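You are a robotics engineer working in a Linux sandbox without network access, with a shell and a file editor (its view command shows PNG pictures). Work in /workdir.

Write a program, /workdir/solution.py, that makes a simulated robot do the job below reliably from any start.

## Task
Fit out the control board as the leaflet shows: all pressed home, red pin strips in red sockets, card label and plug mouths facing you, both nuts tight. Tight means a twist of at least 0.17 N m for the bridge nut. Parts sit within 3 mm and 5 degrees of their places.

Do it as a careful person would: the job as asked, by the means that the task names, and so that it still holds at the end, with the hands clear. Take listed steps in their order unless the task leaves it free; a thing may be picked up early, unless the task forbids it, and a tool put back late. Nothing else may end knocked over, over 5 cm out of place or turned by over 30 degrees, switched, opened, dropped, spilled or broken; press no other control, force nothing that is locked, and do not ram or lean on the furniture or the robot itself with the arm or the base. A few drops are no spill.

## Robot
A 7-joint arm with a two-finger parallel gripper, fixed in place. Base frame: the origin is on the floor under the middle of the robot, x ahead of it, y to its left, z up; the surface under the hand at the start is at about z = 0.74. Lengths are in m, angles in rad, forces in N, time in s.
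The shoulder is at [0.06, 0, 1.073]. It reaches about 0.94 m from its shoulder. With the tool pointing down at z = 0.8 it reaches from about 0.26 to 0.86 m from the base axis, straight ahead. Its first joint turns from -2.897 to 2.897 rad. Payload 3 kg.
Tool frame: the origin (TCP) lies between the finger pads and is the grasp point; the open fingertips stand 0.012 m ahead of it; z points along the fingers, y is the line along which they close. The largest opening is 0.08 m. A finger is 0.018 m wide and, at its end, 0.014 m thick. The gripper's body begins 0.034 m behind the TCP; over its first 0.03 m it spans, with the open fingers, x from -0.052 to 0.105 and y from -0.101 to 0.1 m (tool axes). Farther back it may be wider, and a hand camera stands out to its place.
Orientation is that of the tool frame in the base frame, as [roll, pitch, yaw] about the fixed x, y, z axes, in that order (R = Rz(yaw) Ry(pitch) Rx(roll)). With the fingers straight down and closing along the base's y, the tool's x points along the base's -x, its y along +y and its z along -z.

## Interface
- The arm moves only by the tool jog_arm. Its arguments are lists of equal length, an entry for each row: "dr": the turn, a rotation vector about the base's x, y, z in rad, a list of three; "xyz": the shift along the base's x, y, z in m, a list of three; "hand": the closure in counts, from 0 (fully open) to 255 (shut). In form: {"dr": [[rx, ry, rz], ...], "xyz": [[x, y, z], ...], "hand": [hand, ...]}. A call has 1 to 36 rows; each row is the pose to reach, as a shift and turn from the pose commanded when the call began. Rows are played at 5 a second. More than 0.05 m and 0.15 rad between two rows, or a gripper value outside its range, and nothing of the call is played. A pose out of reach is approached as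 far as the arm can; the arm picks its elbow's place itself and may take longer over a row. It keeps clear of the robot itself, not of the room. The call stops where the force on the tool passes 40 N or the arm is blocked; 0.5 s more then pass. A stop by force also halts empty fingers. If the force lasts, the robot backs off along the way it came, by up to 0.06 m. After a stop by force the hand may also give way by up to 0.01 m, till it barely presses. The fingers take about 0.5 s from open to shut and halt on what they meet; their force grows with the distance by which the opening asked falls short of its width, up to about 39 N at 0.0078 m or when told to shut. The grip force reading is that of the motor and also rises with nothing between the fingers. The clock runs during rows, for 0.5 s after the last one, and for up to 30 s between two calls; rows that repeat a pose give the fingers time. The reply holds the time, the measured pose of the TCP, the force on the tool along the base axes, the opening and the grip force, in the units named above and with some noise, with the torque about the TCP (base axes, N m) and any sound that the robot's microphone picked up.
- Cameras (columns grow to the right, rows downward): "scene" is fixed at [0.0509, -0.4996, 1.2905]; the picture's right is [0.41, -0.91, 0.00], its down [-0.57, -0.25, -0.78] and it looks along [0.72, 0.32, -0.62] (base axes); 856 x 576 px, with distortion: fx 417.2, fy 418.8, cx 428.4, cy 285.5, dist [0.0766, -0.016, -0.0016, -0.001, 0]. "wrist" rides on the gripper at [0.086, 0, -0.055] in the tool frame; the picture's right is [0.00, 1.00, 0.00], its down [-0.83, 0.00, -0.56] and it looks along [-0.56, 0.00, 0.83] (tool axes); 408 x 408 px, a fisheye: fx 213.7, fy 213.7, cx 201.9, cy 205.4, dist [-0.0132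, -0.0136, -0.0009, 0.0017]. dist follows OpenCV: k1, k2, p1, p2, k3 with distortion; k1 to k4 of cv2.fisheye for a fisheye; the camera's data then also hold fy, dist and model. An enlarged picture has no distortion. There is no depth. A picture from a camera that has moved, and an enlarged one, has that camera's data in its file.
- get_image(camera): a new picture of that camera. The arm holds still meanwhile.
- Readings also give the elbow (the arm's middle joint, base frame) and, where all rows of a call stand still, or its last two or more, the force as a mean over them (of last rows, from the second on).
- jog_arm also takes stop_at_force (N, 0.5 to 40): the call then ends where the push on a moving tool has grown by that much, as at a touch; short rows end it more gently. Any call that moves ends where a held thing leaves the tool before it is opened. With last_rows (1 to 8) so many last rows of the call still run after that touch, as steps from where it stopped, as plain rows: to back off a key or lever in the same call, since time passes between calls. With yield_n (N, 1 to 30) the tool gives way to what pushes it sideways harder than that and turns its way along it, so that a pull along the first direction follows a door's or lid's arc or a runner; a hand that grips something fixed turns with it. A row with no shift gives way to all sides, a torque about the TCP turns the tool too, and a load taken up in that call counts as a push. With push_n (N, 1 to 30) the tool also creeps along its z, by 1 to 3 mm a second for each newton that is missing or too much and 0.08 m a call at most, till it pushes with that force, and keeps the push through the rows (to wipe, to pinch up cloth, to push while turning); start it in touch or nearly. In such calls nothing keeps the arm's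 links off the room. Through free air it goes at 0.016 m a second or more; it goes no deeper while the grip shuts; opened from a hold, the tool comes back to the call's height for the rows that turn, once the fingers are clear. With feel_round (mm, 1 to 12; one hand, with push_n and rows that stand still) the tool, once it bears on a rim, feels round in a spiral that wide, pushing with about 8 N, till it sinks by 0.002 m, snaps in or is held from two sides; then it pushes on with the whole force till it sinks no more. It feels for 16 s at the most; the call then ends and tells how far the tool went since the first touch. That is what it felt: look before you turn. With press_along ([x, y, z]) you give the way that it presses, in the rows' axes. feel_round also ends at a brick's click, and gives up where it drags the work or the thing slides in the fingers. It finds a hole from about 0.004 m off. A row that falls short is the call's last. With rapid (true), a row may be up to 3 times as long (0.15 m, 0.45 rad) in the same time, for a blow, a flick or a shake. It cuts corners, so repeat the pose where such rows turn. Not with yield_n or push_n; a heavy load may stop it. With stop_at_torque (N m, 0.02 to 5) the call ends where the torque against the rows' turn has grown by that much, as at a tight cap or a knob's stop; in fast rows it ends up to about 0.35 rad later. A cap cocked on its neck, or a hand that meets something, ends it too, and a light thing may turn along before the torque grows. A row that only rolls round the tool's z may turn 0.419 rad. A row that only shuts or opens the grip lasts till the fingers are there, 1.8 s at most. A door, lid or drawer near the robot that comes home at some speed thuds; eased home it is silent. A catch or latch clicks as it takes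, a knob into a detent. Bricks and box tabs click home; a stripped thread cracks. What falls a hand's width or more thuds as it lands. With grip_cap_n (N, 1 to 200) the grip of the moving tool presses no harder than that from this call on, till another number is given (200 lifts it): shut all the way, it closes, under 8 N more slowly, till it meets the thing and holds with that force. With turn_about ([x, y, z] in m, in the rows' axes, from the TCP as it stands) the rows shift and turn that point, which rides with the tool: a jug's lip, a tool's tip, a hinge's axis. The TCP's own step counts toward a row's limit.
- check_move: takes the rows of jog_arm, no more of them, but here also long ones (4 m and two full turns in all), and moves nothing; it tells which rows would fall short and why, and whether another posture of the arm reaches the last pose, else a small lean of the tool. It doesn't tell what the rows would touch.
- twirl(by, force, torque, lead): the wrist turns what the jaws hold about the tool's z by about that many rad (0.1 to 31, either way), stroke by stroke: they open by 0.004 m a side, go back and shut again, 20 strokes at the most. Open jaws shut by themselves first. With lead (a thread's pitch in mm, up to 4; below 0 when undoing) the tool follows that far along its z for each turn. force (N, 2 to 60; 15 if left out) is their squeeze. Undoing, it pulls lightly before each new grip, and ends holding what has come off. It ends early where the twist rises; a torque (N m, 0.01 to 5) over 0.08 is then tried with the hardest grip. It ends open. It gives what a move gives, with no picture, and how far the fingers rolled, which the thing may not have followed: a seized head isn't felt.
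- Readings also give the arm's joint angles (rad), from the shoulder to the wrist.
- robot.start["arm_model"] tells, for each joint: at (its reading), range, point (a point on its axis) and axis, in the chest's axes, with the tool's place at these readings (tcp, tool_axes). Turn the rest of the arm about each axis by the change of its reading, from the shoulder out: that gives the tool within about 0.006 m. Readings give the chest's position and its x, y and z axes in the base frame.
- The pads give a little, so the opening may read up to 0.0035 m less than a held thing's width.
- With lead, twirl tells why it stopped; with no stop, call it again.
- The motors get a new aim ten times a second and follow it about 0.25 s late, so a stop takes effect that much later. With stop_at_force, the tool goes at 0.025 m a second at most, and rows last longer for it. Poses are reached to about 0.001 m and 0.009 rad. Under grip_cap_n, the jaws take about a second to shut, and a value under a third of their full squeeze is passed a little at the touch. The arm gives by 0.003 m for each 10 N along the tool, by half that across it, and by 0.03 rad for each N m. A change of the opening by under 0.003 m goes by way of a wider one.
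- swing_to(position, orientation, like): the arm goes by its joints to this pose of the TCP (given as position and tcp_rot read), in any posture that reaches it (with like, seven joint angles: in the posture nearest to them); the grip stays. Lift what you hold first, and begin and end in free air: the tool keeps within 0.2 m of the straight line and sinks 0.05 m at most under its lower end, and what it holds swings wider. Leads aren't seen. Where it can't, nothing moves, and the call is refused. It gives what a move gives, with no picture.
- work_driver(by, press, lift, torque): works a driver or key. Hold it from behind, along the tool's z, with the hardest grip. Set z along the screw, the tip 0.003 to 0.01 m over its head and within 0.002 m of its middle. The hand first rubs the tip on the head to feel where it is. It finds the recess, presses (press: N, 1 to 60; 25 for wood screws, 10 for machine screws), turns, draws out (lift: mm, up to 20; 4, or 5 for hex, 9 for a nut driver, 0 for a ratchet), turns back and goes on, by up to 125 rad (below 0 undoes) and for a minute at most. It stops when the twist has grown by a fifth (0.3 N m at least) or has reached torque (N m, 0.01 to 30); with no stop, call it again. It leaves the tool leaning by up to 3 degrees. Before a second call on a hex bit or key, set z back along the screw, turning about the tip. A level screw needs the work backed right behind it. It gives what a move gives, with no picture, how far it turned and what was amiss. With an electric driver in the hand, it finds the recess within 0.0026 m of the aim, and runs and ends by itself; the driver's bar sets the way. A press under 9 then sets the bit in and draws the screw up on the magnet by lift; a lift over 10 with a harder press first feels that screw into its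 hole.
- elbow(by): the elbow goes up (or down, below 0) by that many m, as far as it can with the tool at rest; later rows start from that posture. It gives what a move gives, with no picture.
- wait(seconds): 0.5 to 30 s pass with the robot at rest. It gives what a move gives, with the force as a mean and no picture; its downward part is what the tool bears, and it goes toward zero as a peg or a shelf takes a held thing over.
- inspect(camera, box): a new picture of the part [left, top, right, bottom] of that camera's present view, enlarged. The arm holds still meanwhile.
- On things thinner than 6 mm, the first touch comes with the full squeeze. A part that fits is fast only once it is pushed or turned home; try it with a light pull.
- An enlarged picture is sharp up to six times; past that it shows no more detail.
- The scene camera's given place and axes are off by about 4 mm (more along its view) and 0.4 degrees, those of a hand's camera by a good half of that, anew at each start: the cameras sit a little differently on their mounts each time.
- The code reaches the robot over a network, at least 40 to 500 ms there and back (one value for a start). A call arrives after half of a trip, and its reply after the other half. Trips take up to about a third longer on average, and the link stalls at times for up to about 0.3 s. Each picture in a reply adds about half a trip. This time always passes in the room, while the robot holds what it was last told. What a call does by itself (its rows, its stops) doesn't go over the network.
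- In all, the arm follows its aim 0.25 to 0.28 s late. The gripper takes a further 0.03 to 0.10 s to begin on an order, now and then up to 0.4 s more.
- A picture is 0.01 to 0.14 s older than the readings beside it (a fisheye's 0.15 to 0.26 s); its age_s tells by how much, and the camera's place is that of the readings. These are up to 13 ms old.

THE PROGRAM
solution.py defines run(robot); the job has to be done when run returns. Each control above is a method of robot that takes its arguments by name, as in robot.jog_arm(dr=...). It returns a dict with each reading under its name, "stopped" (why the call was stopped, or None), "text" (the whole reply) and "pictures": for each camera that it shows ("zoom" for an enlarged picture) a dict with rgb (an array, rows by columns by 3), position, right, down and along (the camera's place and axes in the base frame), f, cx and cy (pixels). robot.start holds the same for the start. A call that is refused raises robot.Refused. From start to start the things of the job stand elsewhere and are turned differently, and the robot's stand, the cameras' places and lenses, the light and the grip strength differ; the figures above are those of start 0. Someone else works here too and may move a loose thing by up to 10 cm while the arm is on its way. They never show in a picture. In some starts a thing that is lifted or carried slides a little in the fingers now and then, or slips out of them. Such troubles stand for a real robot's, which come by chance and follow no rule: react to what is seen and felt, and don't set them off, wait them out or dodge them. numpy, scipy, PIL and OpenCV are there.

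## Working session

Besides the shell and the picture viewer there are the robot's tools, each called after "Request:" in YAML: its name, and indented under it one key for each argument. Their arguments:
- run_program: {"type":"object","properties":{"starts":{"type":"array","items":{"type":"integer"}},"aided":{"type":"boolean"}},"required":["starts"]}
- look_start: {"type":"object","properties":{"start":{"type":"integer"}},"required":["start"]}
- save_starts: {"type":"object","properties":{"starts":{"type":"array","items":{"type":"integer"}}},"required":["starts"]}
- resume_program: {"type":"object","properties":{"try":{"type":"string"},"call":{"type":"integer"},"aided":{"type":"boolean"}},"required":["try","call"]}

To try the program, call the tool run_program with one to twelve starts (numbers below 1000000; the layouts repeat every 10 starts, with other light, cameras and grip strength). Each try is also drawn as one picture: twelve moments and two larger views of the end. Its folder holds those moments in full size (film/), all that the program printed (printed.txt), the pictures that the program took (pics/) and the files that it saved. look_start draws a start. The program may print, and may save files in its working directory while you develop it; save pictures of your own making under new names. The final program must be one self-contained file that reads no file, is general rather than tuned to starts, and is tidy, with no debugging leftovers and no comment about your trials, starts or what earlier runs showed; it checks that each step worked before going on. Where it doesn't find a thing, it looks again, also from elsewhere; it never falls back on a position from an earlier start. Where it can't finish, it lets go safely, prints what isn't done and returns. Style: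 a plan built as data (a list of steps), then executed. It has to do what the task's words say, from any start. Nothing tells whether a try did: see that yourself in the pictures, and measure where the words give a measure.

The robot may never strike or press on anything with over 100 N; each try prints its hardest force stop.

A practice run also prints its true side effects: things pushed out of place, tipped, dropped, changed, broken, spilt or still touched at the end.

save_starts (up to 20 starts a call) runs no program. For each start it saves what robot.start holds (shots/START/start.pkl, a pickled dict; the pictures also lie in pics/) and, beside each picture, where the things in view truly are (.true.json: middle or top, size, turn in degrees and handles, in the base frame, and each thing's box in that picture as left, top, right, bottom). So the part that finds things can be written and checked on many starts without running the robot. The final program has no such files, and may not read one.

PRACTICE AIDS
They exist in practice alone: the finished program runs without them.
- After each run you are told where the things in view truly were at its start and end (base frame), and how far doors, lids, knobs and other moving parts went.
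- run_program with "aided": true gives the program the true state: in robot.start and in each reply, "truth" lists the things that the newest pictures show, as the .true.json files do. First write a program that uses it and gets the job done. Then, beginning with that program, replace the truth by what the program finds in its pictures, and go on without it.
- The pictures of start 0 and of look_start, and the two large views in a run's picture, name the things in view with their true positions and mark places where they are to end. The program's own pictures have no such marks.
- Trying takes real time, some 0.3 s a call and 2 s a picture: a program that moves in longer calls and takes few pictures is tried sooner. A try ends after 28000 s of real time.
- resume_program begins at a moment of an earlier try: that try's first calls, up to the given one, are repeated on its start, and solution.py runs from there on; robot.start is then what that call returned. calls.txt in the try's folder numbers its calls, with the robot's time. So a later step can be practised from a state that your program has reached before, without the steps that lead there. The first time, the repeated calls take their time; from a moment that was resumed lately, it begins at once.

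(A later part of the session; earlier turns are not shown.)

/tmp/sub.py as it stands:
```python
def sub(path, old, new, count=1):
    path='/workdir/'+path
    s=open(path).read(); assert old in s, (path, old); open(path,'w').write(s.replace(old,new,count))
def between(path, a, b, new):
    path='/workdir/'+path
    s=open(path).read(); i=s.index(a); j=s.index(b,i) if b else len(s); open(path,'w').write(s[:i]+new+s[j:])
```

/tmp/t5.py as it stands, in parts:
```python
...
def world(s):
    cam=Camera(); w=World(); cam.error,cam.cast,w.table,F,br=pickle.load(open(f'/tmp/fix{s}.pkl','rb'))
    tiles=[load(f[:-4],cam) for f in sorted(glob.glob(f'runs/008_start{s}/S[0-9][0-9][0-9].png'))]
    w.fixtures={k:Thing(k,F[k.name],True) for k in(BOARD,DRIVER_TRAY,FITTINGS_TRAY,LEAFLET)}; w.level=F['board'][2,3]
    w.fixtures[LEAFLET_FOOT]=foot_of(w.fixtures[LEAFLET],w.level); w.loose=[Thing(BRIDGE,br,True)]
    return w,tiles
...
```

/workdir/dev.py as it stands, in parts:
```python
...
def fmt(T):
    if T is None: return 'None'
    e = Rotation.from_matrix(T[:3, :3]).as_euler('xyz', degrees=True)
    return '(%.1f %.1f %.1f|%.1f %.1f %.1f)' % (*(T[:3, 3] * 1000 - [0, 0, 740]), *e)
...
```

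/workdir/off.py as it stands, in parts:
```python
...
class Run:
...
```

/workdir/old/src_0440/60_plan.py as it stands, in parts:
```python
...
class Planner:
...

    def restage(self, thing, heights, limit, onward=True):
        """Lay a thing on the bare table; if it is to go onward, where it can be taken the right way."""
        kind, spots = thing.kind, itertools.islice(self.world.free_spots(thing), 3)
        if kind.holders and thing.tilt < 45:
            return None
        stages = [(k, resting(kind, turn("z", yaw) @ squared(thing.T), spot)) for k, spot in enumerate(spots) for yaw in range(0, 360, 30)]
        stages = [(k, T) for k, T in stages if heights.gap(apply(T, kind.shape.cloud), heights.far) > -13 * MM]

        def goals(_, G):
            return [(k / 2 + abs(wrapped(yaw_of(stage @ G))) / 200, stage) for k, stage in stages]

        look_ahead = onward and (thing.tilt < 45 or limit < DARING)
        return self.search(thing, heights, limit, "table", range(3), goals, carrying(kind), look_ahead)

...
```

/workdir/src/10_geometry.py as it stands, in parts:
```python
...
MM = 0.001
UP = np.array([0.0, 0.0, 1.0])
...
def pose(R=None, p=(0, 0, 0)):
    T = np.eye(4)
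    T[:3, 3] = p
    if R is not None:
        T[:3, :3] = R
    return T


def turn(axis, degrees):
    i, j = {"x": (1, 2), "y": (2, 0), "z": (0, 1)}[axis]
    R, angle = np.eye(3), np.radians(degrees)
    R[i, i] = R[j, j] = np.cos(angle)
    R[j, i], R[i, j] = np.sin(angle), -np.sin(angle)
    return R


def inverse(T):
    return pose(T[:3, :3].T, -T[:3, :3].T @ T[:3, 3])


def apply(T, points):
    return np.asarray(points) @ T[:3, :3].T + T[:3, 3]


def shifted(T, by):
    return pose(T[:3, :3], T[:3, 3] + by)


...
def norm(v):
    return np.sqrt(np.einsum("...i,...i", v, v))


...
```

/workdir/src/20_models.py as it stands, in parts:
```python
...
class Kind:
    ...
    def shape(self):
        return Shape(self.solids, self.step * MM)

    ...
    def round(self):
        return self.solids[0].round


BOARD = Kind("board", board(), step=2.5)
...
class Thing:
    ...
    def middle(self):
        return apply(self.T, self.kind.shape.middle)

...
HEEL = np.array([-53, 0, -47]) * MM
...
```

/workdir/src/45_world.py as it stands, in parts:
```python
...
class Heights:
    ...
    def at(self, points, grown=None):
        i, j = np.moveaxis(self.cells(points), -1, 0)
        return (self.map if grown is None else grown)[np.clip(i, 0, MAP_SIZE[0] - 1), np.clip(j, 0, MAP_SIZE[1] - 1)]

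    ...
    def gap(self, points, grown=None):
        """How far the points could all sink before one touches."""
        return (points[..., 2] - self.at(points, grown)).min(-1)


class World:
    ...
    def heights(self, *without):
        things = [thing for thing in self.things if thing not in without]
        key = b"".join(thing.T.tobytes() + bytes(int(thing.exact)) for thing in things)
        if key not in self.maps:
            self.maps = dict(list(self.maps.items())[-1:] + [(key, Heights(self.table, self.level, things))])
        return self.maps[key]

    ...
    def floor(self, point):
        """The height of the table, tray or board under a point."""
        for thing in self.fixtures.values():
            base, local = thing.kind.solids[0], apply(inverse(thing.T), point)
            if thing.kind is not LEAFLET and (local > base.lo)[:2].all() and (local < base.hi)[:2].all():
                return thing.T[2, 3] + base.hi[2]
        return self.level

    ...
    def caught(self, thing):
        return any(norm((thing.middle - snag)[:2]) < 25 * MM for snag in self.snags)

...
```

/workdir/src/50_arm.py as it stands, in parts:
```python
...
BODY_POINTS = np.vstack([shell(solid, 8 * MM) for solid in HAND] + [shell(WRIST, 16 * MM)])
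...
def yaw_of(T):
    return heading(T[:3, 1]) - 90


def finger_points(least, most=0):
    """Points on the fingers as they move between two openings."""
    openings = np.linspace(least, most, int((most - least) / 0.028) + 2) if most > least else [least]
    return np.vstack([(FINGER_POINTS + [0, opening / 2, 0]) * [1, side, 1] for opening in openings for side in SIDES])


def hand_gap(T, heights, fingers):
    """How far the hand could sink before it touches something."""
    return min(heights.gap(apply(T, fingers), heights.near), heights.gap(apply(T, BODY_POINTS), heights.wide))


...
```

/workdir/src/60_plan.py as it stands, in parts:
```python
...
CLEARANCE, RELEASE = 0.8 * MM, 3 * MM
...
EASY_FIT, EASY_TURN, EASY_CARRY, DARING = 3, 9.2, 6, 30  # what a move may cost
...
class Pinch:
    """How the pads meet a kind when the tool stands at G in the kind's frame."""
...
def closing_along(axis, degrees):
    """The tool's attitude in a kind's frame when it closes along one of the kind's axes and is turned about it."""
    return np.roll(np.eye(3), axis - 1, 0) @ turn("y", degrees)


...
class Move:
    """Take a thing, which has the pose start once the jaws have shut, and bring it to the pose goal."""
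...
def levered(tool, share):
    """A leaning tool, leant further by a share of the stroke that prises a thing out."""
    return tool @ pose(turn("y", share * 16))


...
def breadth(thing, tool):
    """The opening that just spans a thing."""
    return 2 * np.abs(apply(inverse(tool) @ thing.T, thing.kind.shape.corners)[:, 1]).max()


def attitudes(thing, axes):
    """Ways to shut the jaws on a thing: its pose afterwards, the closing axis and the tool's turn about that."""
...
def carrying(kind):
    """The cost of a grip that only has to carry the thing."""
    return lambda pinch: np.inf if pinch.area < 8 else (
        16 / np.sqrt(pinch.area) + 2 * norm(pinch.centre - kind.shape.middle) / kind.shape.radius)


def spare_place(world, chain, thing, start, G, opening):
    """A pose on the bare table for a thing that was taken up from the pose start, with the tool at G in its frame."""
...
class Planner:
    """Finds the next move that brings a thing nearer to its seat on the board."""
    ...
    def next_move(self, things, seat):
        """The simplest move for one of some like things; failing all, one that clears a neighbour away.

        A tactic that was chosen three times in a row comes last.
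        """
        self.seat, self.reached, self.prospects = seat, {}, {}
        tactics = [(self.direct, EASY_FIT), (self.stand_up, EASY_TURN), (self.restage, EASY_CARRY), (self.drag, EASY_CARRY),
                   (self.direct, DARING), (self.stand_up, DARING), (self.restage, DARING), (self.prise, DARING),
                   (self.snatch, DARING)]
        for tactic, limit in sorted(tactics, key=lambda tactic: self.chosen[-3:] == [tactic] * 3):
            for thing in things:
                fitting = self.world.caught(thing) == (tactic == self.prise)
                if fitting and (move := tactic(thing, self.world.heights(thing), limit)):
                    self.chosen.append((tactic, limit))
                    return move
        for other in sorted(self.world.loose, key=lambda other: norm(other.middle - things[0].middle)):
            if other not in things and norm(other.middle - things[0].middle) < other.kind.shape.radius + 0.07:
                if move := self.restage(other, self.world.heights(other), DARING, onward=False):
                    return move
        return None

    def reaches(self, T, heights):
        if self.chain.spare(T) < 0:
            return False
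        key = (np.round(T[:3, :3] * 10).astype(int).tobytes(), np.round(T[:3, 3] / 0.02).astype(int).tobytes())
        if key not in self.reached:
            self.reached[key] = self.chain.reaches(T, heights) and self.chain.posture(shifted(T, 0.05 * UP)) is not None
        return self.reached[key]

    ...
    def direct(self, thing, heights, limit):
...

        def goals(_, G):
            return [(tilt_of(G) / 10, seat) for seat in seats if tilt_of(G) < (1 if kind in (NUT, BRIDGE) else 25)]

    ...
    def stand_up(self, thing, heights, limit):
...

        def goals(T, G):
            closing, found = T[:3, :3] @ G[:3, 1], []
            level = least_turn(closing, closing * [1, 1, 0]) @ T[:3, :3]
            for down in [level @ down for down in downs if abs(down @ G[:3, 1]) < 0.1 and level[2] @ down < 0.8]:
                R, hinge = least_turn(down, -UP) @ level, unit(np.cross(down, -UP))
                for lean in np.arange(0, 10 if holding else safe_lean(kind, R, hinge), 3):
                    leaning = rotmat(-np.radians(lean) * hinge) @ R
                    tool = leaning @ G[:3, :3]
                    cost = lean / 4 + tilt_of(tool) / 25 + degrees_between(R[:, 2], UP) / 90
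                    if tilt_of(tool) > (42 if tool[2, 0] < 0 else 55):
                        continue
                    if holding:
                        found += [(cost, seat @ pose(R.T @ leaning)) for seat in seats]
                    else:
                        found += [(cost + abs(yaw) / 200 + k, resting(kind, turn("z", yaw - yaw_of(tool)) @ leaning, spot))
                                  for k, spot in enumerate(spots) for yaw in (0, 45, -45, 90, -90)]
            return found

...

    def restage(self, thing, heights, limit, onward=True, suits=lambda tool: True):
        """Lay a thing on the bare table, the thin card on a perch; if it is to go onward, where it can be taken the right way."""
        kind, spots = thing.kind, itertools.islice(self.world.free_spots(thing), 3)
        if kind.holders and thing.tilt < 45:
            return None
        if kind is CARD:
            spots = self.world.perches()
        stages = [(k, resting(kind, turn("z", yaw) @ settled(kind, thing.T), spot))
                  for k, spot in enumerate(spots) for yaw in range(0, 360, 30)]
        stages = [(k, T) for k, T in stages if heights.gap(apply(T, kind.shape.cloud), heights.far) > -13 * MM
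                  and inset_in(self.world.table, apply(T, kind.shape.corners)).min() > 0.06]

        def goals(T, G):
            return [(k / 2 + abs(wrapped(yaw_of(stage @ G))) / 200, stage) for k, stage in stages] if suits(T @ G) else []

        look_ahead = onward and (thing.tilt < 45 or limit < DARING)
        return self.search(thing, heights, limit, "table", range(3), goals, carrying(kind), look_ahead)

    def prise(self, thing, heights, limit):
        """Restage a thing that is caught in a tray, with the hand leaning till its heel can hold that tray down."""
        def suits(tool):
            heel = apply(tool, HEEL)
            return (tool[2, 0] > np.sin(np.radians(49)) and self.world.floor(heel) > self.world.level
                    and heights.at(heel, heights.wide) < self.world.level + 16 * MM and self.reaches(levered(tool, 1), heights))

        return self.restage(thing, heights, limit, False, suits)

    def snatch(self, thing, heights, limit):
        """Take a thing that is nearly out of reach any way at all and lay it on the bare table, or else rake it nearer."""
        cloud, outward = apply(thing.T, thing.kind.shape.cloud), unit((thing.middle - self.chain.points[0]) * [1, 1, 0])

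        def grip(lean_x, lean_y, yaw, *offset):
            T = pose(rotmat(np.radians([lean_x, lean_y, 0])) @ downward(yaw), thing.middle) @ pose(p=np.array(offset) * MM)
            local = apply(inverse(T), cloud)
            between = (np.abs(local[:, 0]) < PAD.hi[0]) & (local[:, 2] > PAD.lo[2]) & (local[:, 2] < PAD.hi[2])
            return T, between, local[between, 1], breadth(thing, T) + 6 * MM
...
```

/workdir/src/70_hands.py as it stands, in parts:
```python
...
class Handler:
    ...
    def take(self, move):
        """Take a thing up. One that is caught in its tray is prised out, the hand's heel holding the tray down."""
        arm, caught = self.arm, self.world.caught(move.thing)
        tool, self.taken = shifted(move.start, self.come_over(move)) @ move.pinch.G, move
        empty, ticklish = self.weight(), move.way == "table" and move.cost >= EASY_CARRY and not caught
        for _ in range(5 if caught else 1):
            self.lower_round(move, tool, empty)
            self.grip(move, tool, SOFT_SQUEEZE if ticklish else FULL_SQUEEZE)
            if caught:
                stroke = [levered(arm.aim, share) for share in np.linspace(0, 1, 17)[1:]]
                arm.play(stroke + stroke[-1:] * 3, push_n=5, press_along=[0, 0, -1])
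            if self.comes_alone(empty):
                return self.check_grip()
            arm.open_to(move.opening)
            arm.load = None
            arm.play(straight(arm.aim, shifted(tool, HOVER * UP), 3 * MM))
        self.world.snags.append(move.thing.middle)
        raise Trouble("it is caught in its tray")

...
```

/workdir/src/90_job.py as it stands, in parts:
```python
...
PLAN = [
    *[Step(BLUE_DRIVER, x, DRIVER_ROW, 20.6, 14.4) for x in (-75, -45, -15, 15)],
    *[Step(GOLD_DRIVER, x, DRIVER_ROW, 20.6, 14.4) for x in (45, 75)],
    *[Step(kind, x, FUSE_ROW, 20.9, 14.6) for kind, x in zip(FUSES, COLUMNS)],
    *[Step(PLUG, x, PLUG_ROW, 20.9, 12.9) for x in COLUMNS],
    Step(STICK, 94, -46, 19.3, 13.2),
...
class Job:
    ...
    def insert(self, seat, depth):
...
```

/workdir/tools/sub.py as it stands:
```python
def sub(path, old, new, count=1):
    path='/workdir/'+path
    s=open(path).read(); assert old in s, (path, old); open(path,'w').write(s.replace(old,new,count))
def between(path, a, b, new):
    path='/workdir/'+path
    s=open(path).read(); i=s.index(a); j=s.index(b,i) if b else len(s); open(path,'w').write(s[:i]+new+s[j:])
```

```bash
cd /workdir; cat t_jam.py; for d in runs/032_start*; do echo "## $d"; grep -v -E "travel|swing" $d/log.txt | cut -c1-190 | head -24; done | head -120; grep -n "HEEL" src/*.py
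```

```text
def run(robot):
    V = START // 10 % 4
    robot = Spy(robot)
    arm = Arm(robot, World()); D = pose(turn('z', -131.8), (0.7373, 0.3005, 0.7482))
    def note(tag):
        r = arm.reading; ts = [t for t in r.get('truth', ()) if 'blue' in t['name'] and norm(np.array(t['centre'][:2]) - D[:2, 3]) < .04]
        tr = [t for t in r.get('truth', ()) if 'tray' in t['name'] and t['centre'][1] > 0]
        log(tag, 'z %.1f' % (arm.T[2, 3] * 1000 - 740), 'F', np.round(arm.force - f0, 1), 'm', np.round((np.array(r['moment']) - m0) @ arm.T[:3, :3], 2), 'o %.1f' % (arm.opening * 1000),
            *[(np.round(np.array(t['centre']) * 1000 - [0, 0, 740]).tolist(), t['yaw'], t['tilt']) for t in ts + tr])
    def grip_pose(yaw, pitch, x, z): return pose(downward(yaw, pitch), apply(D, [x * MM, 0, z * MM]))
    G = [grip_pose(48.2, 0, -10, 21), grip_pose(48.2, 0, 0, 21), grip_pose(-131.8, 52, 0, 17), grip_pose(-41.8, 0, 0, 21)][V]
    wide = (23, 23, 23, 28)[V] * MM
    arm.asked = wide
    arm.travel(shifted(G, 0.03 * UP)); arm.rest(5); f0 = arm.force; m0 = np.array(arm.reading['moment'])
    pic = lambda: arm.close_view(apply(D, [0, 0, .01]), 0.035)
    try:
        for k in range(5):
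            if V == 2:
                arm.jog(arm.plumb(G), stop_at_force=4); arm.open_to(0); note('closed')
                top = turned(G, rotmat(np.radians(6 + 0 * k) * G[:3, 1]), G[:3, 3]); s = np.sign(top[2, 0] - G[2, 0])
                rows = [turned(G, rotmat(s * np.radians(a) * G[:3, 1]), G[:3, 3]) for a in np.arange(1, 15 + 2 * k)]
                st = arm.jog(rows + rows[-1:] * 3, push_n=5, press_along=[0, 0, -1]); note('levered %.0f %s' % (np.degrees(np.arcsin(arm.T[2, 0])), st))
            else:
                arm.jog(arm.plumb(shifted(G, -16 * MM * UP)), stop_at_force=4); note('down'); arm.rise(1.5 * MM); arm.open_to(0); note('closed')
                arm.push(5, 5); B = arm.aim; tip = apply(B, [0, 0, FINGERTIP])
                for a in ((14, -14), (24, -24), (), (20, -20))[V]:
                    E = turned(B, rotmat(np.radians(a) * B[:3, 0]), tip); A = arm.aim
                    st = arm.jog([blend(A, E, s) for s in np.linspace(0, 1, int(degrees_apart(A, E) / 1.5) + 2)[1:]] + [E] * 3, push_n=5, press_along=[0, 0, -1]); note('rolled %d %s' % (a, st))
                    B = shifted(B, (arm.aim - E)[:3, 3]); tip = apply(B, [0, 0, FINGERTIP])
                arm.jog(straight(arm.aim, B, 2 * MM))
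            arm.jog(arm.plumb(shifted(arm.aim, 0.010 * UP)) + [shifted(arm.aim, 0.010 * UP)] * 3); pic(); note('LIFT %d' % k)
            if f0[2] - arm.force[2] < 0.7 and arm.opening > 3 * MM:
                arm.rise(0.01); arm.rest(4); pic(); note('LIFT more')
                if f0[2] - arm.force[2] < 0.7: print(V, 'free in round', k); break
            if arm.opening < 3 * MM: print(V, 'lost'); break
            arm.jog(arm.plumb(shifted(arm.aim, -0.010 * UP)), stop_at_force=2); arm.open_to(wide)
            arm.jog(straight(arm.aim, shifted(G, 4 * MM * UP), 3 * MM))
    except Trouble as t: log('END', t); print(V, t)
## runs/032_start13
  15.6   0.7 p0    ! jog_arm  stopped in row 17: the force on the tool changed by as much as was asked; the commanded pose now lies on the row's line, as far al [-1.2, -1.1, 4.3]
  19.9   0.7 p0 down z 24.7 F [-1.1 -1.1  4.4] m [0.06 0.07 0.01] o 23.3 ([738.0, 302.0, 17.0], -133.0, 3)
  23.2   0.7 p0 closed z 26.1 F [ 0.3 -0.1  0.3] m [-0.07  0.01  0.05] o 14.3 ([739.0, 302.0, 17.0], -132.0, 4)
  25.1   0.7 p0   push 5   d [ 0.2  0.1 -0.2] [-2.1 -0.5  4.6] 
  30.0   0.7 p0 rolled 24 None z 24.2 F [ 0.2 -0.6  5.9] m [-0.53  0.1   0.12] o 16.9 ([738.0, 304.0, 17.0], -133.0, 7)
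  37.9   0.7 p0 rolled -24 None z 28.8 F [-0.1 -0.   5. ] m [0.39 0.02 0.18] o 14.6 ([741.0, 301.0, 21.0], -131.0, 14)
  42.5   0.7 p1 LIFT 0 z 36.9 F [ 0.4  0.5 -1.6] m [-0.08 -0.01  0.06] o 14.4 ([738.0, 302.0, 28.0], -132.0, 6)
  42.5   0.7 p1    ! jog_arm  stopped in row 6: the force on the tool changed by as much as was asked; the commanded pose now lies on the row's line, as far alo [-1.0, 1.4, -0.6]
  48.1   0.7 p1    ! jog_arm  stopped in row 6: the force on the tool changed by as much as was asked; the commanded pose now lies on the row's line, as far alo [0.8, 1.3, -0.1]
  50.3   0.7 p1 down z 25.0 F [ 0.9  1.3 -0. ] m [-0.01  0.06 -0.01] o 23.3 ([738.0, 302.0, 18.0], -129.0, 4)
  53.5   0.7 p1 closed z 27.4 F [-0.7  0.2  1.2] m [0.06 0.02 0.01] o 11.3 ([738.0, 302.0, 17.0], -132.0, 2)
  55.4   0.7 p1   push 5   d [ 0.6 -0.3 -0.1] [-1.2  0.5  4.4] 
  60.3   0.7 p1 rolled 24 None z 28.8 F [1.4 0.2 5.8] m [-0.45  0.11  0.2 ] o 13.9 ([738.0, 302.0, 17.0], -133.0, 6)
  68.2   0.7 p1 rolled -24 None z 30.7 F [-0.6  0.4  5.1] m [0.37 0.02 0.06] o 13.6 ([740.0, 301.0, 18.0], -132.0, 2)
  72.9   0.8 p2 LIFT 1 z 39.9 F [-0.2 -0.3 -2. ] m [ 0.06 -0.   -0.02] o 11.1 ([738.0, 301.0, 26.0], -132.0, 2)
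  72.9   0.8 p2    ! jog_arm  stopped in row 7: the force on the tool changed by as much as was asked; the commanded pose now lies on the row's line, as far alo [0.0, 0.1, -2.0]
  78.5   0.8 p2    ! jog_arm  stopped in row 6: the force on the tool changed by as much as was asked; the commanded pose now lies on the row's line, as far alo [0.2, 0.8, -0.1]
  80.6   0.8 p2 down z 24.7 F [ 0.3  0.8 -0. ] m [-0.01  0.06 -0.01] o 23.3 ([739.0, 302.0, 16.0], -132.0, 4)
  83.8   0.8 p2 closed z 26.2 F [0.1 0.  0.3] m [-0.03  0.04 -0.02] o 14.3 ([738.0, 302.0, 17.0], -132.0, 3)
  85.8   0.8 p2   push 5   d [ 0.1  0.2 -0.4] [-1.5 -0.5  4.2] 
  90.7   0.8 p2 rolled 24 None z 24.1 F [-0.6 -1.3  5.9] m [-0.55  0.04 -0.14] o 16.6 ([737.0, 304.0, 17.0], -133.0, 7)
  98.6   0.8 p2 rolled -24 None z 28.8 F [-0.6 -0.   5.5] m [ 0.31 -0.01  0.17] o 14.5 ([740.0, 301.0, 21.0], -131.0, 14)
 103.2   0.8 p3 LIFT 2 z 36.8 F [ 0.1 -0.2 -1.8] m [-0.02  0.06  0.01] o 14.4 ([738.0, 303.0, 28.0], -132.0, 4)
 103.2   0.8 p3    ! jog_arm  stopped in row 7: the force on the tool changed by as much as was asked; the commanded pose now lies on the row's line, as far alo [0.3, 0.2, -0.7]
## runs/032_start23
  19.0   0.7 p0 closed z 25.6 F [ 0.6  0.  -0.2] m [0.   0.05 0.02] o 14.5 ([737.0, 302.0, 18.0], -132.0, 2)
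  23.1   0.7 p0 levered 64 None z 31.1 F [-1.2 -0.4  7.3] m [-0.09 -1.09  0.23] o 14.2 ([738.0, 302.0, 20.0], -133.0, 14)
  25.8   0.7 p1 LIFT 0 z 38.5 F [ 0.2  0.1 -1.8] m [-0.02 -0.06 -0.1 ] o 14.2 ([739.0, 303.0, 27.0], -134.0, 17)
  25.8   0.7 p1    ! jog_arm  stopped in row 5: the force on the tool changed by as much as was asked; the commanded pose now lies on the row's line, as far alo [0.1, -0.4, 1.8]
  33.3   0.7 p1 closed z 25.8 F [ 0.2  0.2 -0. ] m [-0.    0.03  0.03] o 14.6 ([739.0, 303.0, 21.0], -134.0, 17)
  37.8   0.7 p1 levered 65 None z 32.2 F [-2.5 -1.3  6.6] m [-0.18 -1.39  0.15] o 14.1 ([739.0, 303.0, 22.0], -134.0, 31)
  40.6   0.7 p2 LIFT 1 z 40.6 F [-0.6 -0.3 -1.2] m [ 0.01 -0.36 -0.09] o 14.1 ([740.0, 305.0, 31.0], -134.0, 33)
  40.6   0.7 p2    ! jog_arm  stopped in row 5: the force on the tool changed by as much as was asked; the commanded pose now lies on the row's line, as far alo [-0.5, -0.5, -0.2]
  48.3   0.7 p2 closed z 26.8 F [0.2 0.3 1.5] m [-0.06  0.02  0.03] o 15.2 ([741.0, 305.0, 23.0], -133.0, 31)
  53.3   0.7 p2 levered 67 None z 34.3 F [-0.3 -0.   6.2] m [ 0.08 -1.43  0.06] o 14.1 ([742.0, 305.0, 25.0], -135.0, 45)
  56.0   0.8 p3 LIFT 2 z 43.8 F [-0.1  0.1 -0.2] m [ 0.   -0.01  0.03] o 14.1 ([743.0, 305.0, 35.0], -135.0, 48)
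  59.4   0.8 p4 LIFT more z 54.0 F [ 0.   0.  -0.4] m [0.01 0.   0.03] o 14.1 ([743.0, 305.0, 45.0], -135.0, 48)
## runs/032_start3
  14.9   0.7 p0    ! jog_arm  stopped in row 20: the force on the tool changed by as much as was asked; the commanded pose now lies on the row's line, as far al [0.5, -0.3, 0.2]
  19.7   0.7 p0 down z 16.4 F [ 0.4 -0.5  0.2] m [0.05 0.02 0.03] o 23.0 ([738.0, 303.0, 17.0], -134.0, 5)
  22.6   0.7 p0 closed z 17.6 F [-0.  -0.2  0.1] m [0.04 0.   0.05] o 14.3 ([739.0, 302.0, 17.0], -133.0, 3)
  24.3   0.7 p0   push 5   d [ 0.6  0.  -0.2] [-1.8 -0.9  4.6] 
  27.7   0.7 p0 rolled 14 None z 20.5 F [ 0.3 -0.3  5.8] m [-0.7   0.05  0.17] o 14.3 ([738.0, 303.0, 18.0], -131.0, 9)
  32.7   0.7 p0 rolled -14 None z 20.3 F [-0.1  0.2  4.8] m [ 0.85 -0.06  0.1 ] o 14.0 ([742.0, 300.0, 20.0], -133.0, 6)
  36.6   0.7 p1 LIFT 0 z 25.8 F [-0.7  0.  -1.6] m [0.04 0.03 0.02] o 14.1 ([739.0, 301.0, 26.0], -132.0, 4)
  36.6   0.7 p1    ! jog_arm  stopped in row 6: the force on the tool changed by as much as was asked; the commanded pose now lies on the row's line, as far alo [-0.2, -0.2, -0.6]
  42.2   0.7 p1    ! jog_arm  stopped in row 11: the force on the tool changed by as much as was asked; the commanded pose now lies on the row's line, as far al [-0.5, -0.4, 0.2]
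  45.0   0.7 p1 down z 16.4 F [ 1.5 -1.8  3.9] m [0.05 0.04 0.01] o 22.9 ([738.0, 302.0, 17.0], -132.0, 5)
  47.8   0.7 p1 closed z 17.6 F [-0.2 -0.3  0.2] m [0.01 0.04 0.03] o 14.0 ([739.0, 302.0, 17.0], -132.0, 3)
  49.6   0.7 p1   push 5   d [ 0.2  0.2 -0.1] [-1.8 -0.8  4.2] 
  52.9   0.7 p1 rolled 14 None z 20.8 F [ 0.8 -0.5  5.4] m [-0.73  0.01  0.1 ] o 14.5 ([738.0, 303.0, 18.0], -131.0, 9)
  57.9   0.7 p1 rolled -14 None z 20.0 F [-1.3  0.4  4.9] m [ 0.85 -0.04  0.1 ] o 14.0 ([742.0, 300.0, 19.0], -133.0, 7)
  61.8   0.8 p2 LIFT 1 z 25.6 F [-0.5 -0.  -1.6] m [ 0.01  0.02 -0.01] o 14.1 ([738.0, 302.0, 25.0], -132.0, 5)
  61.8   0.8 p2    ! jog_arm  stopped in row 6: the force on the tool changed by as much as was asked; the commanded pose now lies on the row's line, as far alo [-0.5, 0.1, -0.1]
  67.3   0.8 p2    ! jog_arm  stopped in row 11: the force on the tool changed by as much as was asked; the commanded pose now lies on the row's line, as far al [-0.3, 0.4, -0.2]
  70.2   0.8 p2 down z 16.4 F [-1.5 -1.6  5. ] m [-0.01  0.06 -0.01] o 23.2 ([739.0, 302.0, 17.0], -132.0, 5)
  73.1   0.8 p2 closed z 17.3 F [ 0.1 -0.4  0.2] m [-0.    0.03  0.  ] o 14.5 ([740.0, 302.0, 17.0], -132.0, 3)
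  74.8   0.8 p2   push 5   d [0.3 0.2 0. ] [-0.4 -0.   3.9] 
  78.2   0.8 p2 rolled 14 None z 20.6 F [ 0.8 -0.9  5.1] m [-0.76  0.08  0.17] o 14.8 ([738.0, 303.0, 18.0], -131.0, 9)
  83.1   0.8 p2 rolled -14 None z 20.2 F [-1.1  0.8  5.1] m [ 0.83 -0.05  0.11] o 14.0 ([742.0, 301.0, 19.0], -132.0, 7)
  87.1   0.8 p3 LIFT 2 z 26.6 F [-0.1 -0.1 -1.6] m [-0.01  0.01  0.  ] o 14.1 ([738.0, 302.0, 26.0], -132.0, 5)
  87.1   0.8 p3    ! jog_arm  stopped in row 6: the force on the tool changed by as much as was asked; the commanded pose now lies on the row's line, as far alo [-0.5, 0.6, -0.1]
## runs/032_start33
   7.1   0.7 p0    ! jog_arm  stopped in row 17: the force on the tool changed by as much as was asked; the commanded pose now lies on the row's line, as far al [-0.6, 0.9, 0.8]
  11.1   0.7 p0 down z 24.9 F [-0.6  0.9  0.6] m [-0.01  0.01 -0.08] o 28.2 ([738.0, 303.0, 17.0], -134.0, 6)
  13.8   0.7 p0 closed z 26.5 F [ 0.3 -0.4  0.4] m [ 0.01 -0.01  0.  ] o 19.5 ([738.0, 302.0, 17.0], -133.0, 4)
  15.5   0.7 p0   push 5   d [ 0.3  0.3 -0.1] [-1.4 -1.1  4.4] 
  18.6   0.7 p0 rolled 20 None z 27.0 F [1.9 0.6 5.6] m [-0.24  0.04  0.02] o 16.6 ([737.0, 302.0, 17.0], -132.0, 13)
  19.9   0.7 p0 rolled -20 None z 28.1 F [0.7 1.4 5.4] m [ 0.   -0.05  0.02] o 13.2 ([737.0, 303.0, 17.0], -132.0, 13)
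  23.6   0.7 p1 LIFT 0 z 35.4 F [ 0.2 -0.1  0.2] m [-0.05 -0.08  0.01] o 12.8 ([737.0, 301.0, 17.0], -133.0, 13)
  27.3   0.7 p2 LIFT more z 44.9 F [-0.4  0.2 -2.4] m [-0.07 -0.09  0.02] o 12.8 ([738.0, 302.0, 26.0], -132.0, 12)
  27.3   0.7 p2    ! jog_arm  stopped in row 7: the force on the tool changed by as much as was asked; the commanded pose now lies on the row's line, as far alo [-1.3, 0.3, -1.6]
  33.8   0.7 p2 down z 35.7 F [-0.2  0.1 -1.4] m [-0.02 -0.   -0.03] o 27.9 ([738.0, 301.0, 17.0], -133.0, 12)
  36.5   0.7 p2 closed z 36.8 F [0.  0.2 0. ] m [-0.05 -0.05 -0.03] o 12.9 ([739.0, 302.0, 17.0], -132.0, 13)
  38.2   0.7 p2   push 5   d [ 0.   0.1 -0.2] [-1.2 -0.5  4.7] 
  39.5   0.8 p2 rolled 20 None z 36.2 F [0.7 1.5 5.1] m [-0.11 -0.   -0.06] o 12.9 ([738.0, 302.0, 17.0], -132.0, 14)
  40.8   0.8 p2 rolled -20 None z 36.3 F [-0.9 -0.4  5.9] m [ 0.1   0.04 -0.03] o 12.9 ([738.0, 302.0, 17.0], -132.0, 13)
  44.8   0.8 p3 LIFT 1 z 42.4 F [-0.1  0.2 -2.5] m [-0.03 -0.07  0.01] o 12.9 ([740.0, 303.0, 23.0], -132.0, 13)
  44.8   0.8 p3    ! jog_arm  stopped in row 6: the force on the tool changed by as much as was asked; the commanded pose now lies on the row's line, as far alo [-0.6, 0.4, -0.2]
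  49.5   0.8 p3 down z 35.6 F [-1.7 -0.2  0.4] m [-0.03 -0.03 -0.12] o 27.6 ([740.0, 304.0, 17.0], -132.0, 13)
  52.3   0.8 p3 closed z 36.8 F [-0.4 -0.5  0.4] m [-0.    0.02 -0.09] o 13.1 ([741.0, 304.0, 17.0], -132.0, 14)
  54.0   0.8 p3   push 5   d [ 0.1  0.1 -0.1] [-1.8 -1.   4.6] 
  55.2   0.8 p3 rolled 20 None z 36.2 F [-0.6 -1.4  5. ] m [-0.06 -0.03 -0.03] o 13.0 ([741.0, 305.0, 17.0], -132.0, 14)
  56.5   0.8 p3 rolled -20 None z 36.1 F [-2.4  0.4  5.6] m [ 0.06 -0.01 -0.01] o 13.0 ([741.0, 305.0, 17.0], -132.0, 13)
  60.5   0.8 p4 LIFT 2 z 44.0 F [-0.2  0.  -2.6] m [-0.07 -0.12 -0.03] o 13.0 ([742.0, 307.0, 25.0], -132.0, 13)
  60.5   0.8 p4    ! jog_arm  stopped in row 6: the force on the tool changed by as much as was asked; the commanded pose now lies on the row's line, as far alo [-0.8, -0.5, 0.1]
  65.2   0.8 p4 down z 35.8 F [-0.2 -0.4 -0.1] m [-0.03 -0.03 -0.06] o 28.1 ([743.0, 307.0, 17.0], -132.0, 13)
## runs/032_start43
   9.7   0.6 p0    ! jog_arm  stopped in row 20: the force on the tool changed by as much as was asked; the commanded pose now lies on the row's line, as far al [-0.8, -0.3, 0.3]
  14.6   0.6 p0 down z 16.2 F [-0.8 -0.4  0.4] m [-0.    0.08  0.02] o 22.4 ([738.0, 303.0, 17.0], -134.0, 2)
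  17.8   0.7 p0 closed z 18.1 F [-0.1 -0.1  0.8] m [0.05 0.05 0.05] o 14.5 ([739.0, 303.0, 17.0], -133.0, 3)
  19.7   0.7 p0   push 5   d [ 0.2  0.1 -0.1] [-1.8 -0.5  4.5] 
  23.1   0.7 p0 rolled 14 None z 20.6 F [ 1.3 -0.2  5.2] m [-0.78 -0.03  0.21] o 14.7 ([739.0, 304.0, 18.0], -132.0, 8)
  28.2   0.7 p0 rolled -14 None z 19.7 F [0.7 0.6 4.8] m [ 0.73 -0.07 -0.  ] o 14.5 ([743.0, 300.0, 19.0], -133.0, 5)
  32.3   0.7 p1 LIFT 0 z 26.9 F [ 0.  -0.2 -1.7] m [ 0.01  0.02 -0.01] o 14.3 ([739.0, 302.0, 26.0], -132.0, 4)
  32.3   0.7 p1    ! jog_arm  stopped in row 6: the force on the tool changed by as much as was asked; the commanded pose now lies on the row's line, as far alo [0.6, 0.1, -0.6]
  38.5   0.7 p1    ! jog_arm  stopped in row 10: the force on the tool changed by as much as was asked; the commanded pose now lies on the row's line, as far al [0.5, -0.7, 0.5]
  41.5   0.7 p1 down z 16.2 F [ 0.5 -0.8  0.6] m [ 0.03  0.02 -0.01] o 23.2 ([739.0, 302.0, 17.0], -133.0, 5)
  44.7   0.7 p1 closed z 17.5 F [ 0.6 -0.4  0. ] m [-0.01 -0.01 -0.02] o 14.3 ([739.0, 302.0, 17.0], -132.0, 3)
  46.7   0.7 p1   push 5   d [ 0.1  0.1 -0.1] [-1.8 -1.1  4.8] 
  50.2   0.7 p1 rolled 14 None z 20.5 F [ 1.6 -0.8  5.2] m [-0.78  0.    0.16] o 14.4 ([738.0, 304.0, 18.0], -131.0, 9)
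  55.3   0.7 p1 rolled -14 None z 20.1 F [-1.5 -0.3  5.8] m [ 0.78 -0.12  0.17] o 14.2 ([742.0, 301.0, 19.0], -132.0, 6)
  59.4   0.7 p2 LIFT 1 z 26.5 F [ 0.  -0.4 -1.7] m [ 0.01 -0.01 -0.01] o 14.3 ([738.0, 302.0, 26.0], -132.0, 4)
  59.4   0.7 p2    ! jog_arm  stopped in row 6: the force on the tool changed by as much as was asked; the commanded pose now lies on the row's line, as far alo [0.7, -0.6, -0.2]
  65.7   0.8 p2    ! jog_arm  stopped in row 10: the force on the tool changed by as much as was asked; the commanded pose now lies on the row's line, as far al [-1.3, -0.8, 0.3]
  68.5   0.8 p2 down z 16.3 F [-1.3 -0.9  0.4] m [0.03 0.04 0.  ] o 23.4 ([739.0, 303.0, 17.0], -132.0, 5)
  71.9   0.8 p2 closed z 18.4 F [-0.5  0.1  1.6] m [-0.    0.01 -0.01] o 14.3 ([739.0, 303.0, 17.0], -131.0, 3)
  73.8   0.8 p2   push 5   d [ 0.1  0.  -0.1] [-0.9 -0.1  4.4] 
  77.4   0.8 p2 rolled 14 None z 20.4 F [ 1.3 -1.2  5.4] m [-0.63 -0.05 -0.02] o 14.4 ([738.0, 303.0, 18.0], -131.0, 8)
  82.5   0.8 p2 rolled -14 None z 20.1 F [-1.3 -0.3  6. ] m [ 0.82 -0.1   0.13] o 14.1 ([742.0, 301.0, 20.0], -132.0, 6)
  86.7   0.8 p3 LIFT 2 z 28.2 F [-0.7 -0.3 -1.8] m [-0.01  0.01  0.01] o 14.2 ([738.0, 302.0, 28.0], -132.0, 4)
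  93.2   0.8 p3    ! jog_arm  stopped in row 10: the force on the tool changed by as much as was asked; the commanded pose now lies on the row's line, as far al [-0.4, -0.6, 0.9]
## runs/032_start53
  11.4   0.7 p0    ! jog_arm  stopped in row 17: the force on the tool changed by as much as was asked; the commanded pose now lies on the row's line, as far al [0.0, -0.7, 0.8]
  15.3   0.7 p0 down z 24.9 F [ 0.1 -0.4  0.8] m [-0.01 -0.    0.01] o 22.4 ([738.0, 303.0, 17.0], -134.0, 5)
  17.9   0.7 p0 closed z 26.1 F [-0.3  0.5 -0. ] m [0.   0.   0.04] o 14.6 ([739.0, 303.0, 17.0], -132.0, 3)
  19.4   0.7 p0   push 5   d [ 0.6  0.2 -0.4] [-1.5  0.2  3.8] 
  24.0   0.7 p0 rolled 24 None z 24.3 F [1.1 0.1 5.8] m [-0.46  0.01  0.03] o 17.0 ([738.0, 304.0, 17.0], -133.0, 5)
  31.6   0.7 p0 rolled -24 None z 28.4 F [-1.   1.   5.2] m [0.42 0.06 0.05] o 16.5 ([741.0, 302.0, 19.0], -133.0, 3)
src/20_models.py:181:HEEL = np.array([-53, 0, -47]) * MM
src/60_plan.py:291:            heel = apply(tool, HEEL)
```

```bash
cd /workdir; cat /tmp/calls.py; python /tmp/calls.py 033_start3 102 160 "blue step" 2>&1 | cut -c1-200
```

```text
import sys, pickle, numpy as np
from scipy.spatial.transform import Rotation
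def pickles(f):
    out=[]
    with open(f,'rb') as h:
        while True:
            try: out.append(pickle.load(h))
            except EOFError: return out
C=pickles('/workdir/runs/%s/calls.pkl'%sys.argv[1]); a,b=float(sys.argv[2]),float(sys.argv[3]); name=sys.argv[4] if len(sys.argv)>4 else None
for i,c in enumerate(C):
    if 'clock' in c and a<=c['clock']<=b:
        n,k=c['call']; o={x:y for x,y in k.items() if x not in('xyz','dr','hand','press_along','box','camera','like','orientation','position')}
        s='%d %.1f %s'%(i+1,c['clock'],n[:5])
        if 'xyz' in k: s+=' n%d d%s r%.0f h%d'%(k['xyz'][0],np.round(np.array(k['xyz'][1])*1000,1),np.degrees(np.linalg.norm(k['dr'][1])),k['hand'][1])
        s+=' '+' '.join('%s=%s'%(x[:6],y) for x,y in o.items())
        if 'position' in c: s+=' -> %s %s F%s o%.1f g%.0f'%(np.round(np.array(c['position'])*1000-[0,0,740],1),np.round(np.degrees(c['tcp_rot'])).astype(int),c.get('mean force',c['ft_force']),c['opening']*1000,c.get('gripper_force',0))
        s+=' '+str(c.get('heard') or '')+' '+str(c.get('stopped') or '')[:60]
        if name:
            for t in c.get('truth') or ():
                if name in t['name'] and np.linalg.norm(np.array(t['centre'][:2])-c['position'][:2])<float(sys.argv[5] if len(sys.argv)>5 else .06): s+=' |%s y%.0f t%.0f'%(np.round(np.array(t['centre'])*1000-[0,0,740],1),t['yaw'],t['tilt'])
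        print(s.replace('  ',' ').replace('  ',' '))
66 102.8 jog_a n8 d[ 0.  0. -105.5] r0 h158 -> [736. 304.2 63.7] [-180 -50 -43] F[0.03, 0.0, -0.35] o30.1 g0 |[738. 302. 18.] y-133 t2
68 104.8 jog_a n4 d[0. 0. 0.] r0 h158 -> [736. 304.2 63.9] [-180 -50 -43] F[-0.09, 0.06, -0.05] o30.1 g0 |[738. 302. 18.] y-133 t2
69 108.4 jog_a n14 d[ -0.2 -0.1 -29.7] r0 h158 stop_a=4 -> [733.7 303.5 35.1] [-180 -50 -43] F[0.02, 0.15, 0.34] o30.1 g0 |[738. 302. 18.] y-133 t2
70 110.0 jog_a n3 d[0. 0. 0.] r0 h255 grip_c=200 -> [733.8 303.6 35.4] [-180 -51 -43] F[0.56, 0.43, 0.77] o13.4 g45 |[737. 301. 18.] y-132 t2
71 114.5 jog_a n19 d[0. 0. 0.] r16 h255 push_n=5 -> [733.9 304.6 34.6] [179 -65 -43] F[0.13, -0.09, 4.9] o13.4 g45 |[739. 300. 18.] y-133 t2
72 117.1 jog_a n9 d[ 0. 0. 12.] r0 h255 -> [735. 304.6 44. ] [180 -66 -43] F[-0.08, -0.02, -1.48] o13.4 g45 |[740. 300. 27.] y-133 t3
73 119.5 jog_a n8 d[0. 0. 0.] r0 h255 -> [735. 304.6 44.1] [180 -66 -43] F[0.13, -0.12, -1.61] o13.4 g45 |[740. 300. 27.] y-133 t3
74 121.4 jog_a n6 d[-1.1 0. -9.4] r1 h255 stop_a=4 -> [733.2 303.9 34.9] [-180 -65 -43] F[0.21, -0.23, 0.31] o13.4 g46 |[738. 299. 18.] y-133 t2
75 122.8 jog_a n3 d[0. 0. 0.] r0 h158 grip_c=200 -> [733.3 304. 34.9] [180 -65 -43] F[0.4, -0.13, 1.69] o30.0 g0 |[738. 300. 17.] y-133 t6
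76 124.5 jog_a n4 d[ 1.2 -0.3 11.9] r14 h158 -> [735.2 304.2 46.7] [180 -51 -43] F[0.7, 0.1, -0.3] o30.0 g0 |[738. 300. 17.] y-133 t5
77 126.7 jog_a n7 d[ 0. 0. -12.] r0 h158 stop_a=4 -> [734.3 304. 35. ] [180 -51 -43] F[-0.03, -0.21, -0.12] o30.0 g0 |[738. 300. 17.] y-133 t5
78 128.3 jog_a n3 d[0. 0. 0.] r0 h255 grip_c=200 -> [734. 304. 34.8] [180 -51 -43] F[-0.67, -0.43, 0.25] o13.1 g45 |[738. 300. 17.] y-133 t4
79 132.8 jog_a n19 d[0. 0. 0.] r16 h255 push_n=5 -> [734.6 304.6 34.4] [180 -65 -43] F[0.37, 0.73, 4.96] o13.0 g45 |[740. 299. 17.] y-133 t2
80 135.4 jog_a n9 d[ 0. 0. 12.] r0 h255 -> [734.6 303.5 44.3] [180 -66 -43] F[-0.26, 0.04, -1.35] o13.0 g45 |[740. 298. 27.] y-133 t2
81 137.8 jog_a n8 d[0. 0. 0.] r0 h255 -> [734.6 303.5 44.4] [180 -66 -43] F[-0.34, 0.38, -1.6] o13.0 g45 |[740. 298. 28.] y-133 t2
82 139.7 jog_a n6 d[ 0. 1.1 -9.9] r1 h255 stop_a=4 -> [733.7 305.8 34.9] [180 -65 -43] F[0.29, -0.13, 0.4] o13.0 g45 |[739. 301. 18.] y-133 t1
83 141.3 jog_a n3 d[0. 0. 0.] r0 h158 grip_c=200 -> [734. 305.9 35.4] [179 -65 -43] F[0.27, -0.06, 2.11] o29.9 g0 |[739. 301. 17.] y-133 t7
84 143.0 jog_a n5 d[ 0.6 -1.3 12. ] r15 h158 -> [734.7 304.1 46.5] [-180 -51 -43] F[0.3, 0.6, -0.2] o29.9 g0 |[739. 301. 17.] y-132 t4
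85 145.1 jog_a n7 d[ 0. 0. -12.] r0 h158 stop_a=4 -> [734.6 303.7 35.1] [-180 -51 -43] F[0.29, -0.09, 0.08] o29.9 g0 |[739. 301. 17.] y-132 t4
86 146.7 jog_a n3 d[0. 0. 0.] r0 h255 grip_c=200 -> [734.6 303.7 35.3] [-180 -51 -43] F[0.02, 0.04, 0.2] o13.2 g45 |[738. 300. 17.] y-132 t3
87 151.2 jog_a n19 d[0. 0. 0.] r16 h255 push_n=5 -> [734.6 305.3 34.9] [-180 -65 -43] F[0.23, -0.09, 5.15] o13.1 g45 |[740. 300. 17.] y-133 t2
88 153.8 jog_a n9 d[ 0. 0. 12.] r0 h255 -> [734.6 304.4 44.1] [-180 -67 -43] F[-0.39, -0.07, -1.7] o13.1 g45 |[740. 299. 27.] y-133 t3
89 156.1 jog_a n8 d[0. 0. 0.] r0 h255 -> [734.6 304.5 44.1] [-180 -67 -43] F[-0.24, -0.01, -1.79] o13.1 g45 |[740. 299. 27.] y-133 t3
90 158.1 jog_a n6 d[ 0. 0.9 -9.2] r1 h255 stop_a=4 -> [734.8 305. 35.4] [180 -65 -43] F[-0.12, 0.28, -0.98] o13.1 g45 |[740. 300. 18.] y-133 t1
91 159.6 jog_a n3 d[0. 0. 0.] r0 h158 grip_c=200 -> [734.9 305. 35.7] [179 -66 -43] F[0.35, 0.0, 0.97] o29.7 g0 |[739. 300. 16.] y-132 t5
```

```bash
cd /workdir; cat > /tmp/ed4.py <<'EOF'
import sys; sys.path.insert(0,'/tmp')
from sub import *
s=open('src/60_plan.py').read()
a=s.index('    def prise(self'); b=s.index('    def snatch(self')
s=s[:a]+'''    def prise(self, thing, heights, limit):
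        """Take a thing that is caught in a tray with the hand so low that its heel can bear on that tray; each time another way."""
        moves = []
        for (T, axis, degrees), flip in itertools.product(attitudes(thing, (1, 0)), (0, 180)):
            tool = T @ pose(closing_along(axis, degrees) @ turn("z", flip), thing.kind.shape.middle)
            if abs(np.degrees(np.arcsin(tool[2, 0])) - 52) > 1.5 or self.world.floor(apply(tool, HEEL)) <= self.world.level:
                continue
            span = breadth(thing, tool)
            tool = shifted(tool, (CLEARANCE - hand_gap(tool, heights, finger_points(span, span + 8 * MM))) * UP)
            pinch = Pinch.at(thing.kind, inverse(T) @ tool)
            if carrying(thing.kind)(pinch) < limit and self.reaches(tool, heights) and self.reaches(levered(tool, 1), heights):
                moves.append(Move(thing, T, pinch, span + 8 * MM, spare_place(self.world, self.chain, thing, T, pinch.G, span), "table"))
        moves = [move for move in moves if move.goal is not None]
        return moves[(self.world.caught(thing) - 1) % len(moves)] if moves else None

'''+s[b:]
open('src/60_plan.py','w').write(s)
sub('src/60_plan.py','def restage(self, thing, heights, limit, onward=True, suits=lambda tool: True):','def restage(self, thing, heights, limit, onward=True):')
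sub('src/60_plan.py','''for k, stage in stages] if suits(T @ G) else []''','''for k, stage in stages]''')
sub('src/60_plan.py','''        def goals(T, G):
            return [(k / 2''','''        def goals(_, G):
            return [(k / 2''')
sub('src/60_plan.py','fitting = self.world.caught(thing) == (tactic == self.prise)','fitting = bool(self.world.caught(thing)) == (tactic == self.prise)')
sub('src/60_plan.py','share * 16','share * 18')
sub('src/45_world.py','''        return any(norm((thing.middle - snag)''','''        """How often a thing has been found caught where it is."""
        return sum(norm((thing.middle - snag)''')
sub('src/70_hands.py','np.linspace(0, 1, 17)[1:]','np.linspace(0, 1, 19)[1:]')
sub('src/70_hands.py','move.cost >= EASY_CARRY and not caught','move.cost >= EASY_CARRY')
EOF
python /tmp/ed4.py; cat > /tmp/q.py <<'EOF'
exec(open('/workdir/off.py').read())
r=Run('020_start3'); W=r.world; th=min(W.loose,key=lambda t:norm(t.middle[:2]-[.737,.301])); st=PLAN[0]; S=W.fixtures[BOARD].T@pose(p=np.array([st.x,st.y,st.home])*MM)
P=Planner(W,r.chain)
for k in range(4):
    W.snags.append(th.middle); m=P.next_move([th],S); tool=m.start@m.pinch.G; print(fmt(tool), np.round(apply(tool,HEEL)*1000), np.round(m.pinch.G[:3,3]*1000,1))
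EOF
python /tmp/q.py
```

```text
   0.0   1.3 p0 MOVE table blue driver (737.3 300.5 8.2|1.9 0.1 -131.8) -> [420.  70.] [x y138 p53>y0 p53 a14 w20.3 o28.3 c0.0]
(737.0 300.7 28.1|180.0 -52.9 -41.8) [685. 347. 754.] [ 0.   0.3 19.9]
   0.0   1.3 p0 MOVE table blue driver (737.3 300.5 8.2|1.9 0.1 -131.8) -> [420.  70.] [x y138 p53>y0 p53 a14 w20.3 o28.3 c0.0]
(737.0 300.7 28.1|180.0 -52.9 -41.8) [685. 347. 754.] [ 0.   0.3 19.9]
   0.0   1.4 p0 MOVE table blue driver (737.3 300.5 8.2|1.9 0.1 -131.8) -> [420.  70.] [x y138 p53>y0 p53 a14 w20.3 o28.3 c0.0]
(737.0 300.7 28.1|180.0 -52.9 -41.8) [685. 347. 754.] [ 0.   0.3 19.9]
   0.0   1.4 p0 MOVE table blue driver (737.3 300.5 8.2|1.9 0.1 -131.8) -> [420.  70.] [x y138 p53>y0 p53 a14 w20.3 o28.3 c0.0]
(737.0 300.7 28.1|180.0 -52.9 -41.8) [685. 347. 754.] [ 0.   0.3 19.9]
```

```bash
cd /workdir; cat > /tmp/q.py <<'EOF'
exec(open('/workdir/off.py').read())
r=Run('020_start3'); W=r.world; thing=min(W.loose,key=lambda t:norm(t.middle[:2]-[.737,.301])); P=Planner(W,r.chain); heights=W.heights(thing)
for (T, axis, degrees), flip in itertools.product(attitudes(thing, (1, 0)), (0, 180)):
    tool = T @ pose(closing_along(axis, degrees) @ turn("z", flip), thing.kind.shape.middle)
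    if abs(np.degrees(np.arcsin(tool[2, 0])) - 52) > 1.5: continue
    span = breadth(thing, tool); fp=finger_points(span, span + 8 * MM)
    g=heights.gap(apply(tool, fp), heights.near), heights.gap(apply(tool, BODY_POINTS), heights.wide)
    tool = shifted(tool, (CLEARANCE - min(g)) * UP)
    pinch = Pinch.at(thing.kind, inverse(T) @ tool)
    print(axis, round(yaw_of(tool)), fmt(tool), np.round(np.array(g)*1000,1), 'heel', np.round(apply(tool,HEEL)*1000), W.floor(apply(tool,HEEL)), 'area',pinch.area, pinch.width, P.reaches(tool,heights), P.reaches(levered(tool,1),heights), spare_place(W,r.chain,thing,T,pinch.G,span) is not None)
EOF
python /tmp/q.py; sed -n 10,24p src/20_models.py; sed -n 165,182p src/20_models.py
```

```text
1 48 (737.0 300.7 28.2|180.0 -50.9 -131.8) [-8.3 -4.5] heel [784. 353. 757.] 0.7402 area 13.5 0.015349999999999999 False False True
1 -132 (737.0 300.7 23.9|-180.0 -51.1 48.2) [-3.9  1.7] heel [690. 249. 752.] 0.7442000009591662 area 40.25 0.015349999999999999 False False True
0 -42 (737.0 300.7 142.8|-180.0 -52.1 138.2) [  -8.2 -122.8] heel [789. 254. 870.] 0.7402 area 0.0 0.0 False False True
0 -222 (737.0 300.7 28.1|180.0 -52.9 -41.8) [-8.1 -4.1] heel [685. 347. 754.] 0.7442000009591662 area 14.25 0.020300000000000002 True True True
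TRAY_FLOOR, HOLDER_TOP = 4, 12.5
LEAFLET_LEAN = 28.7


def pin_strips(row):
    strips = [box("red", 0, row, 20.25, 2.65, 6.1, 8.9), box("black", 0, -row, 20.25, 2.65, 6.1, 8.9)]
    return strips + [box("any", 2.54 * (k - 3.5), s * row, 0.7, 0.7, 0, 6.1) for k in range(8) for s in SIDES]


def driver(colour):
    sink = [box(colour, 0, 0, 13.95, 11.95, 10.4, 12.6)]
    sink += [box(colour, 3.145 * k, 0, 1.4, 11.95, 12.6, 21.9) for k in range(-2, 3)]
    return sink + [box("any", 0, 0, 20.3, 12.5, 8.9, 10.4)] + pin_strips(6.35)


    def tilt(self):
        return degrees_between(self.T[:3, 2], UP)


# The hand in the tool's frame, in mm.

def span(x, y, z):
    return Solid("any", np.array([min(x), min(y), min(z)]) * MM, np.array([max(x), max(y), max(z)]) * MM)


FINGERTIP = 12.3 * MM
PAD = span((-9, 9), (0, 14.5), (-6, 12.3))
FINGER = [PAD, span((-10.5, 10.5), (8, 21), (-14, -4)), span((-10.5, 10.5), (8, 28), (-34, -12))]
PALM = span((-21, 21), (-102, 102), (-100, -34))
HAND = [PALM, span((-53, -20), (-16, 16), (-95, -47)), span((70, 104), (-15, 15), (-90, -56.5)),
        span((20, 75), (-8, 8), (-100, -62))]
HEEL = np.array([-53, 0, -47]) * MM
WRIST = span((-52, 52), (-90, 52), (-260, -100))
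```

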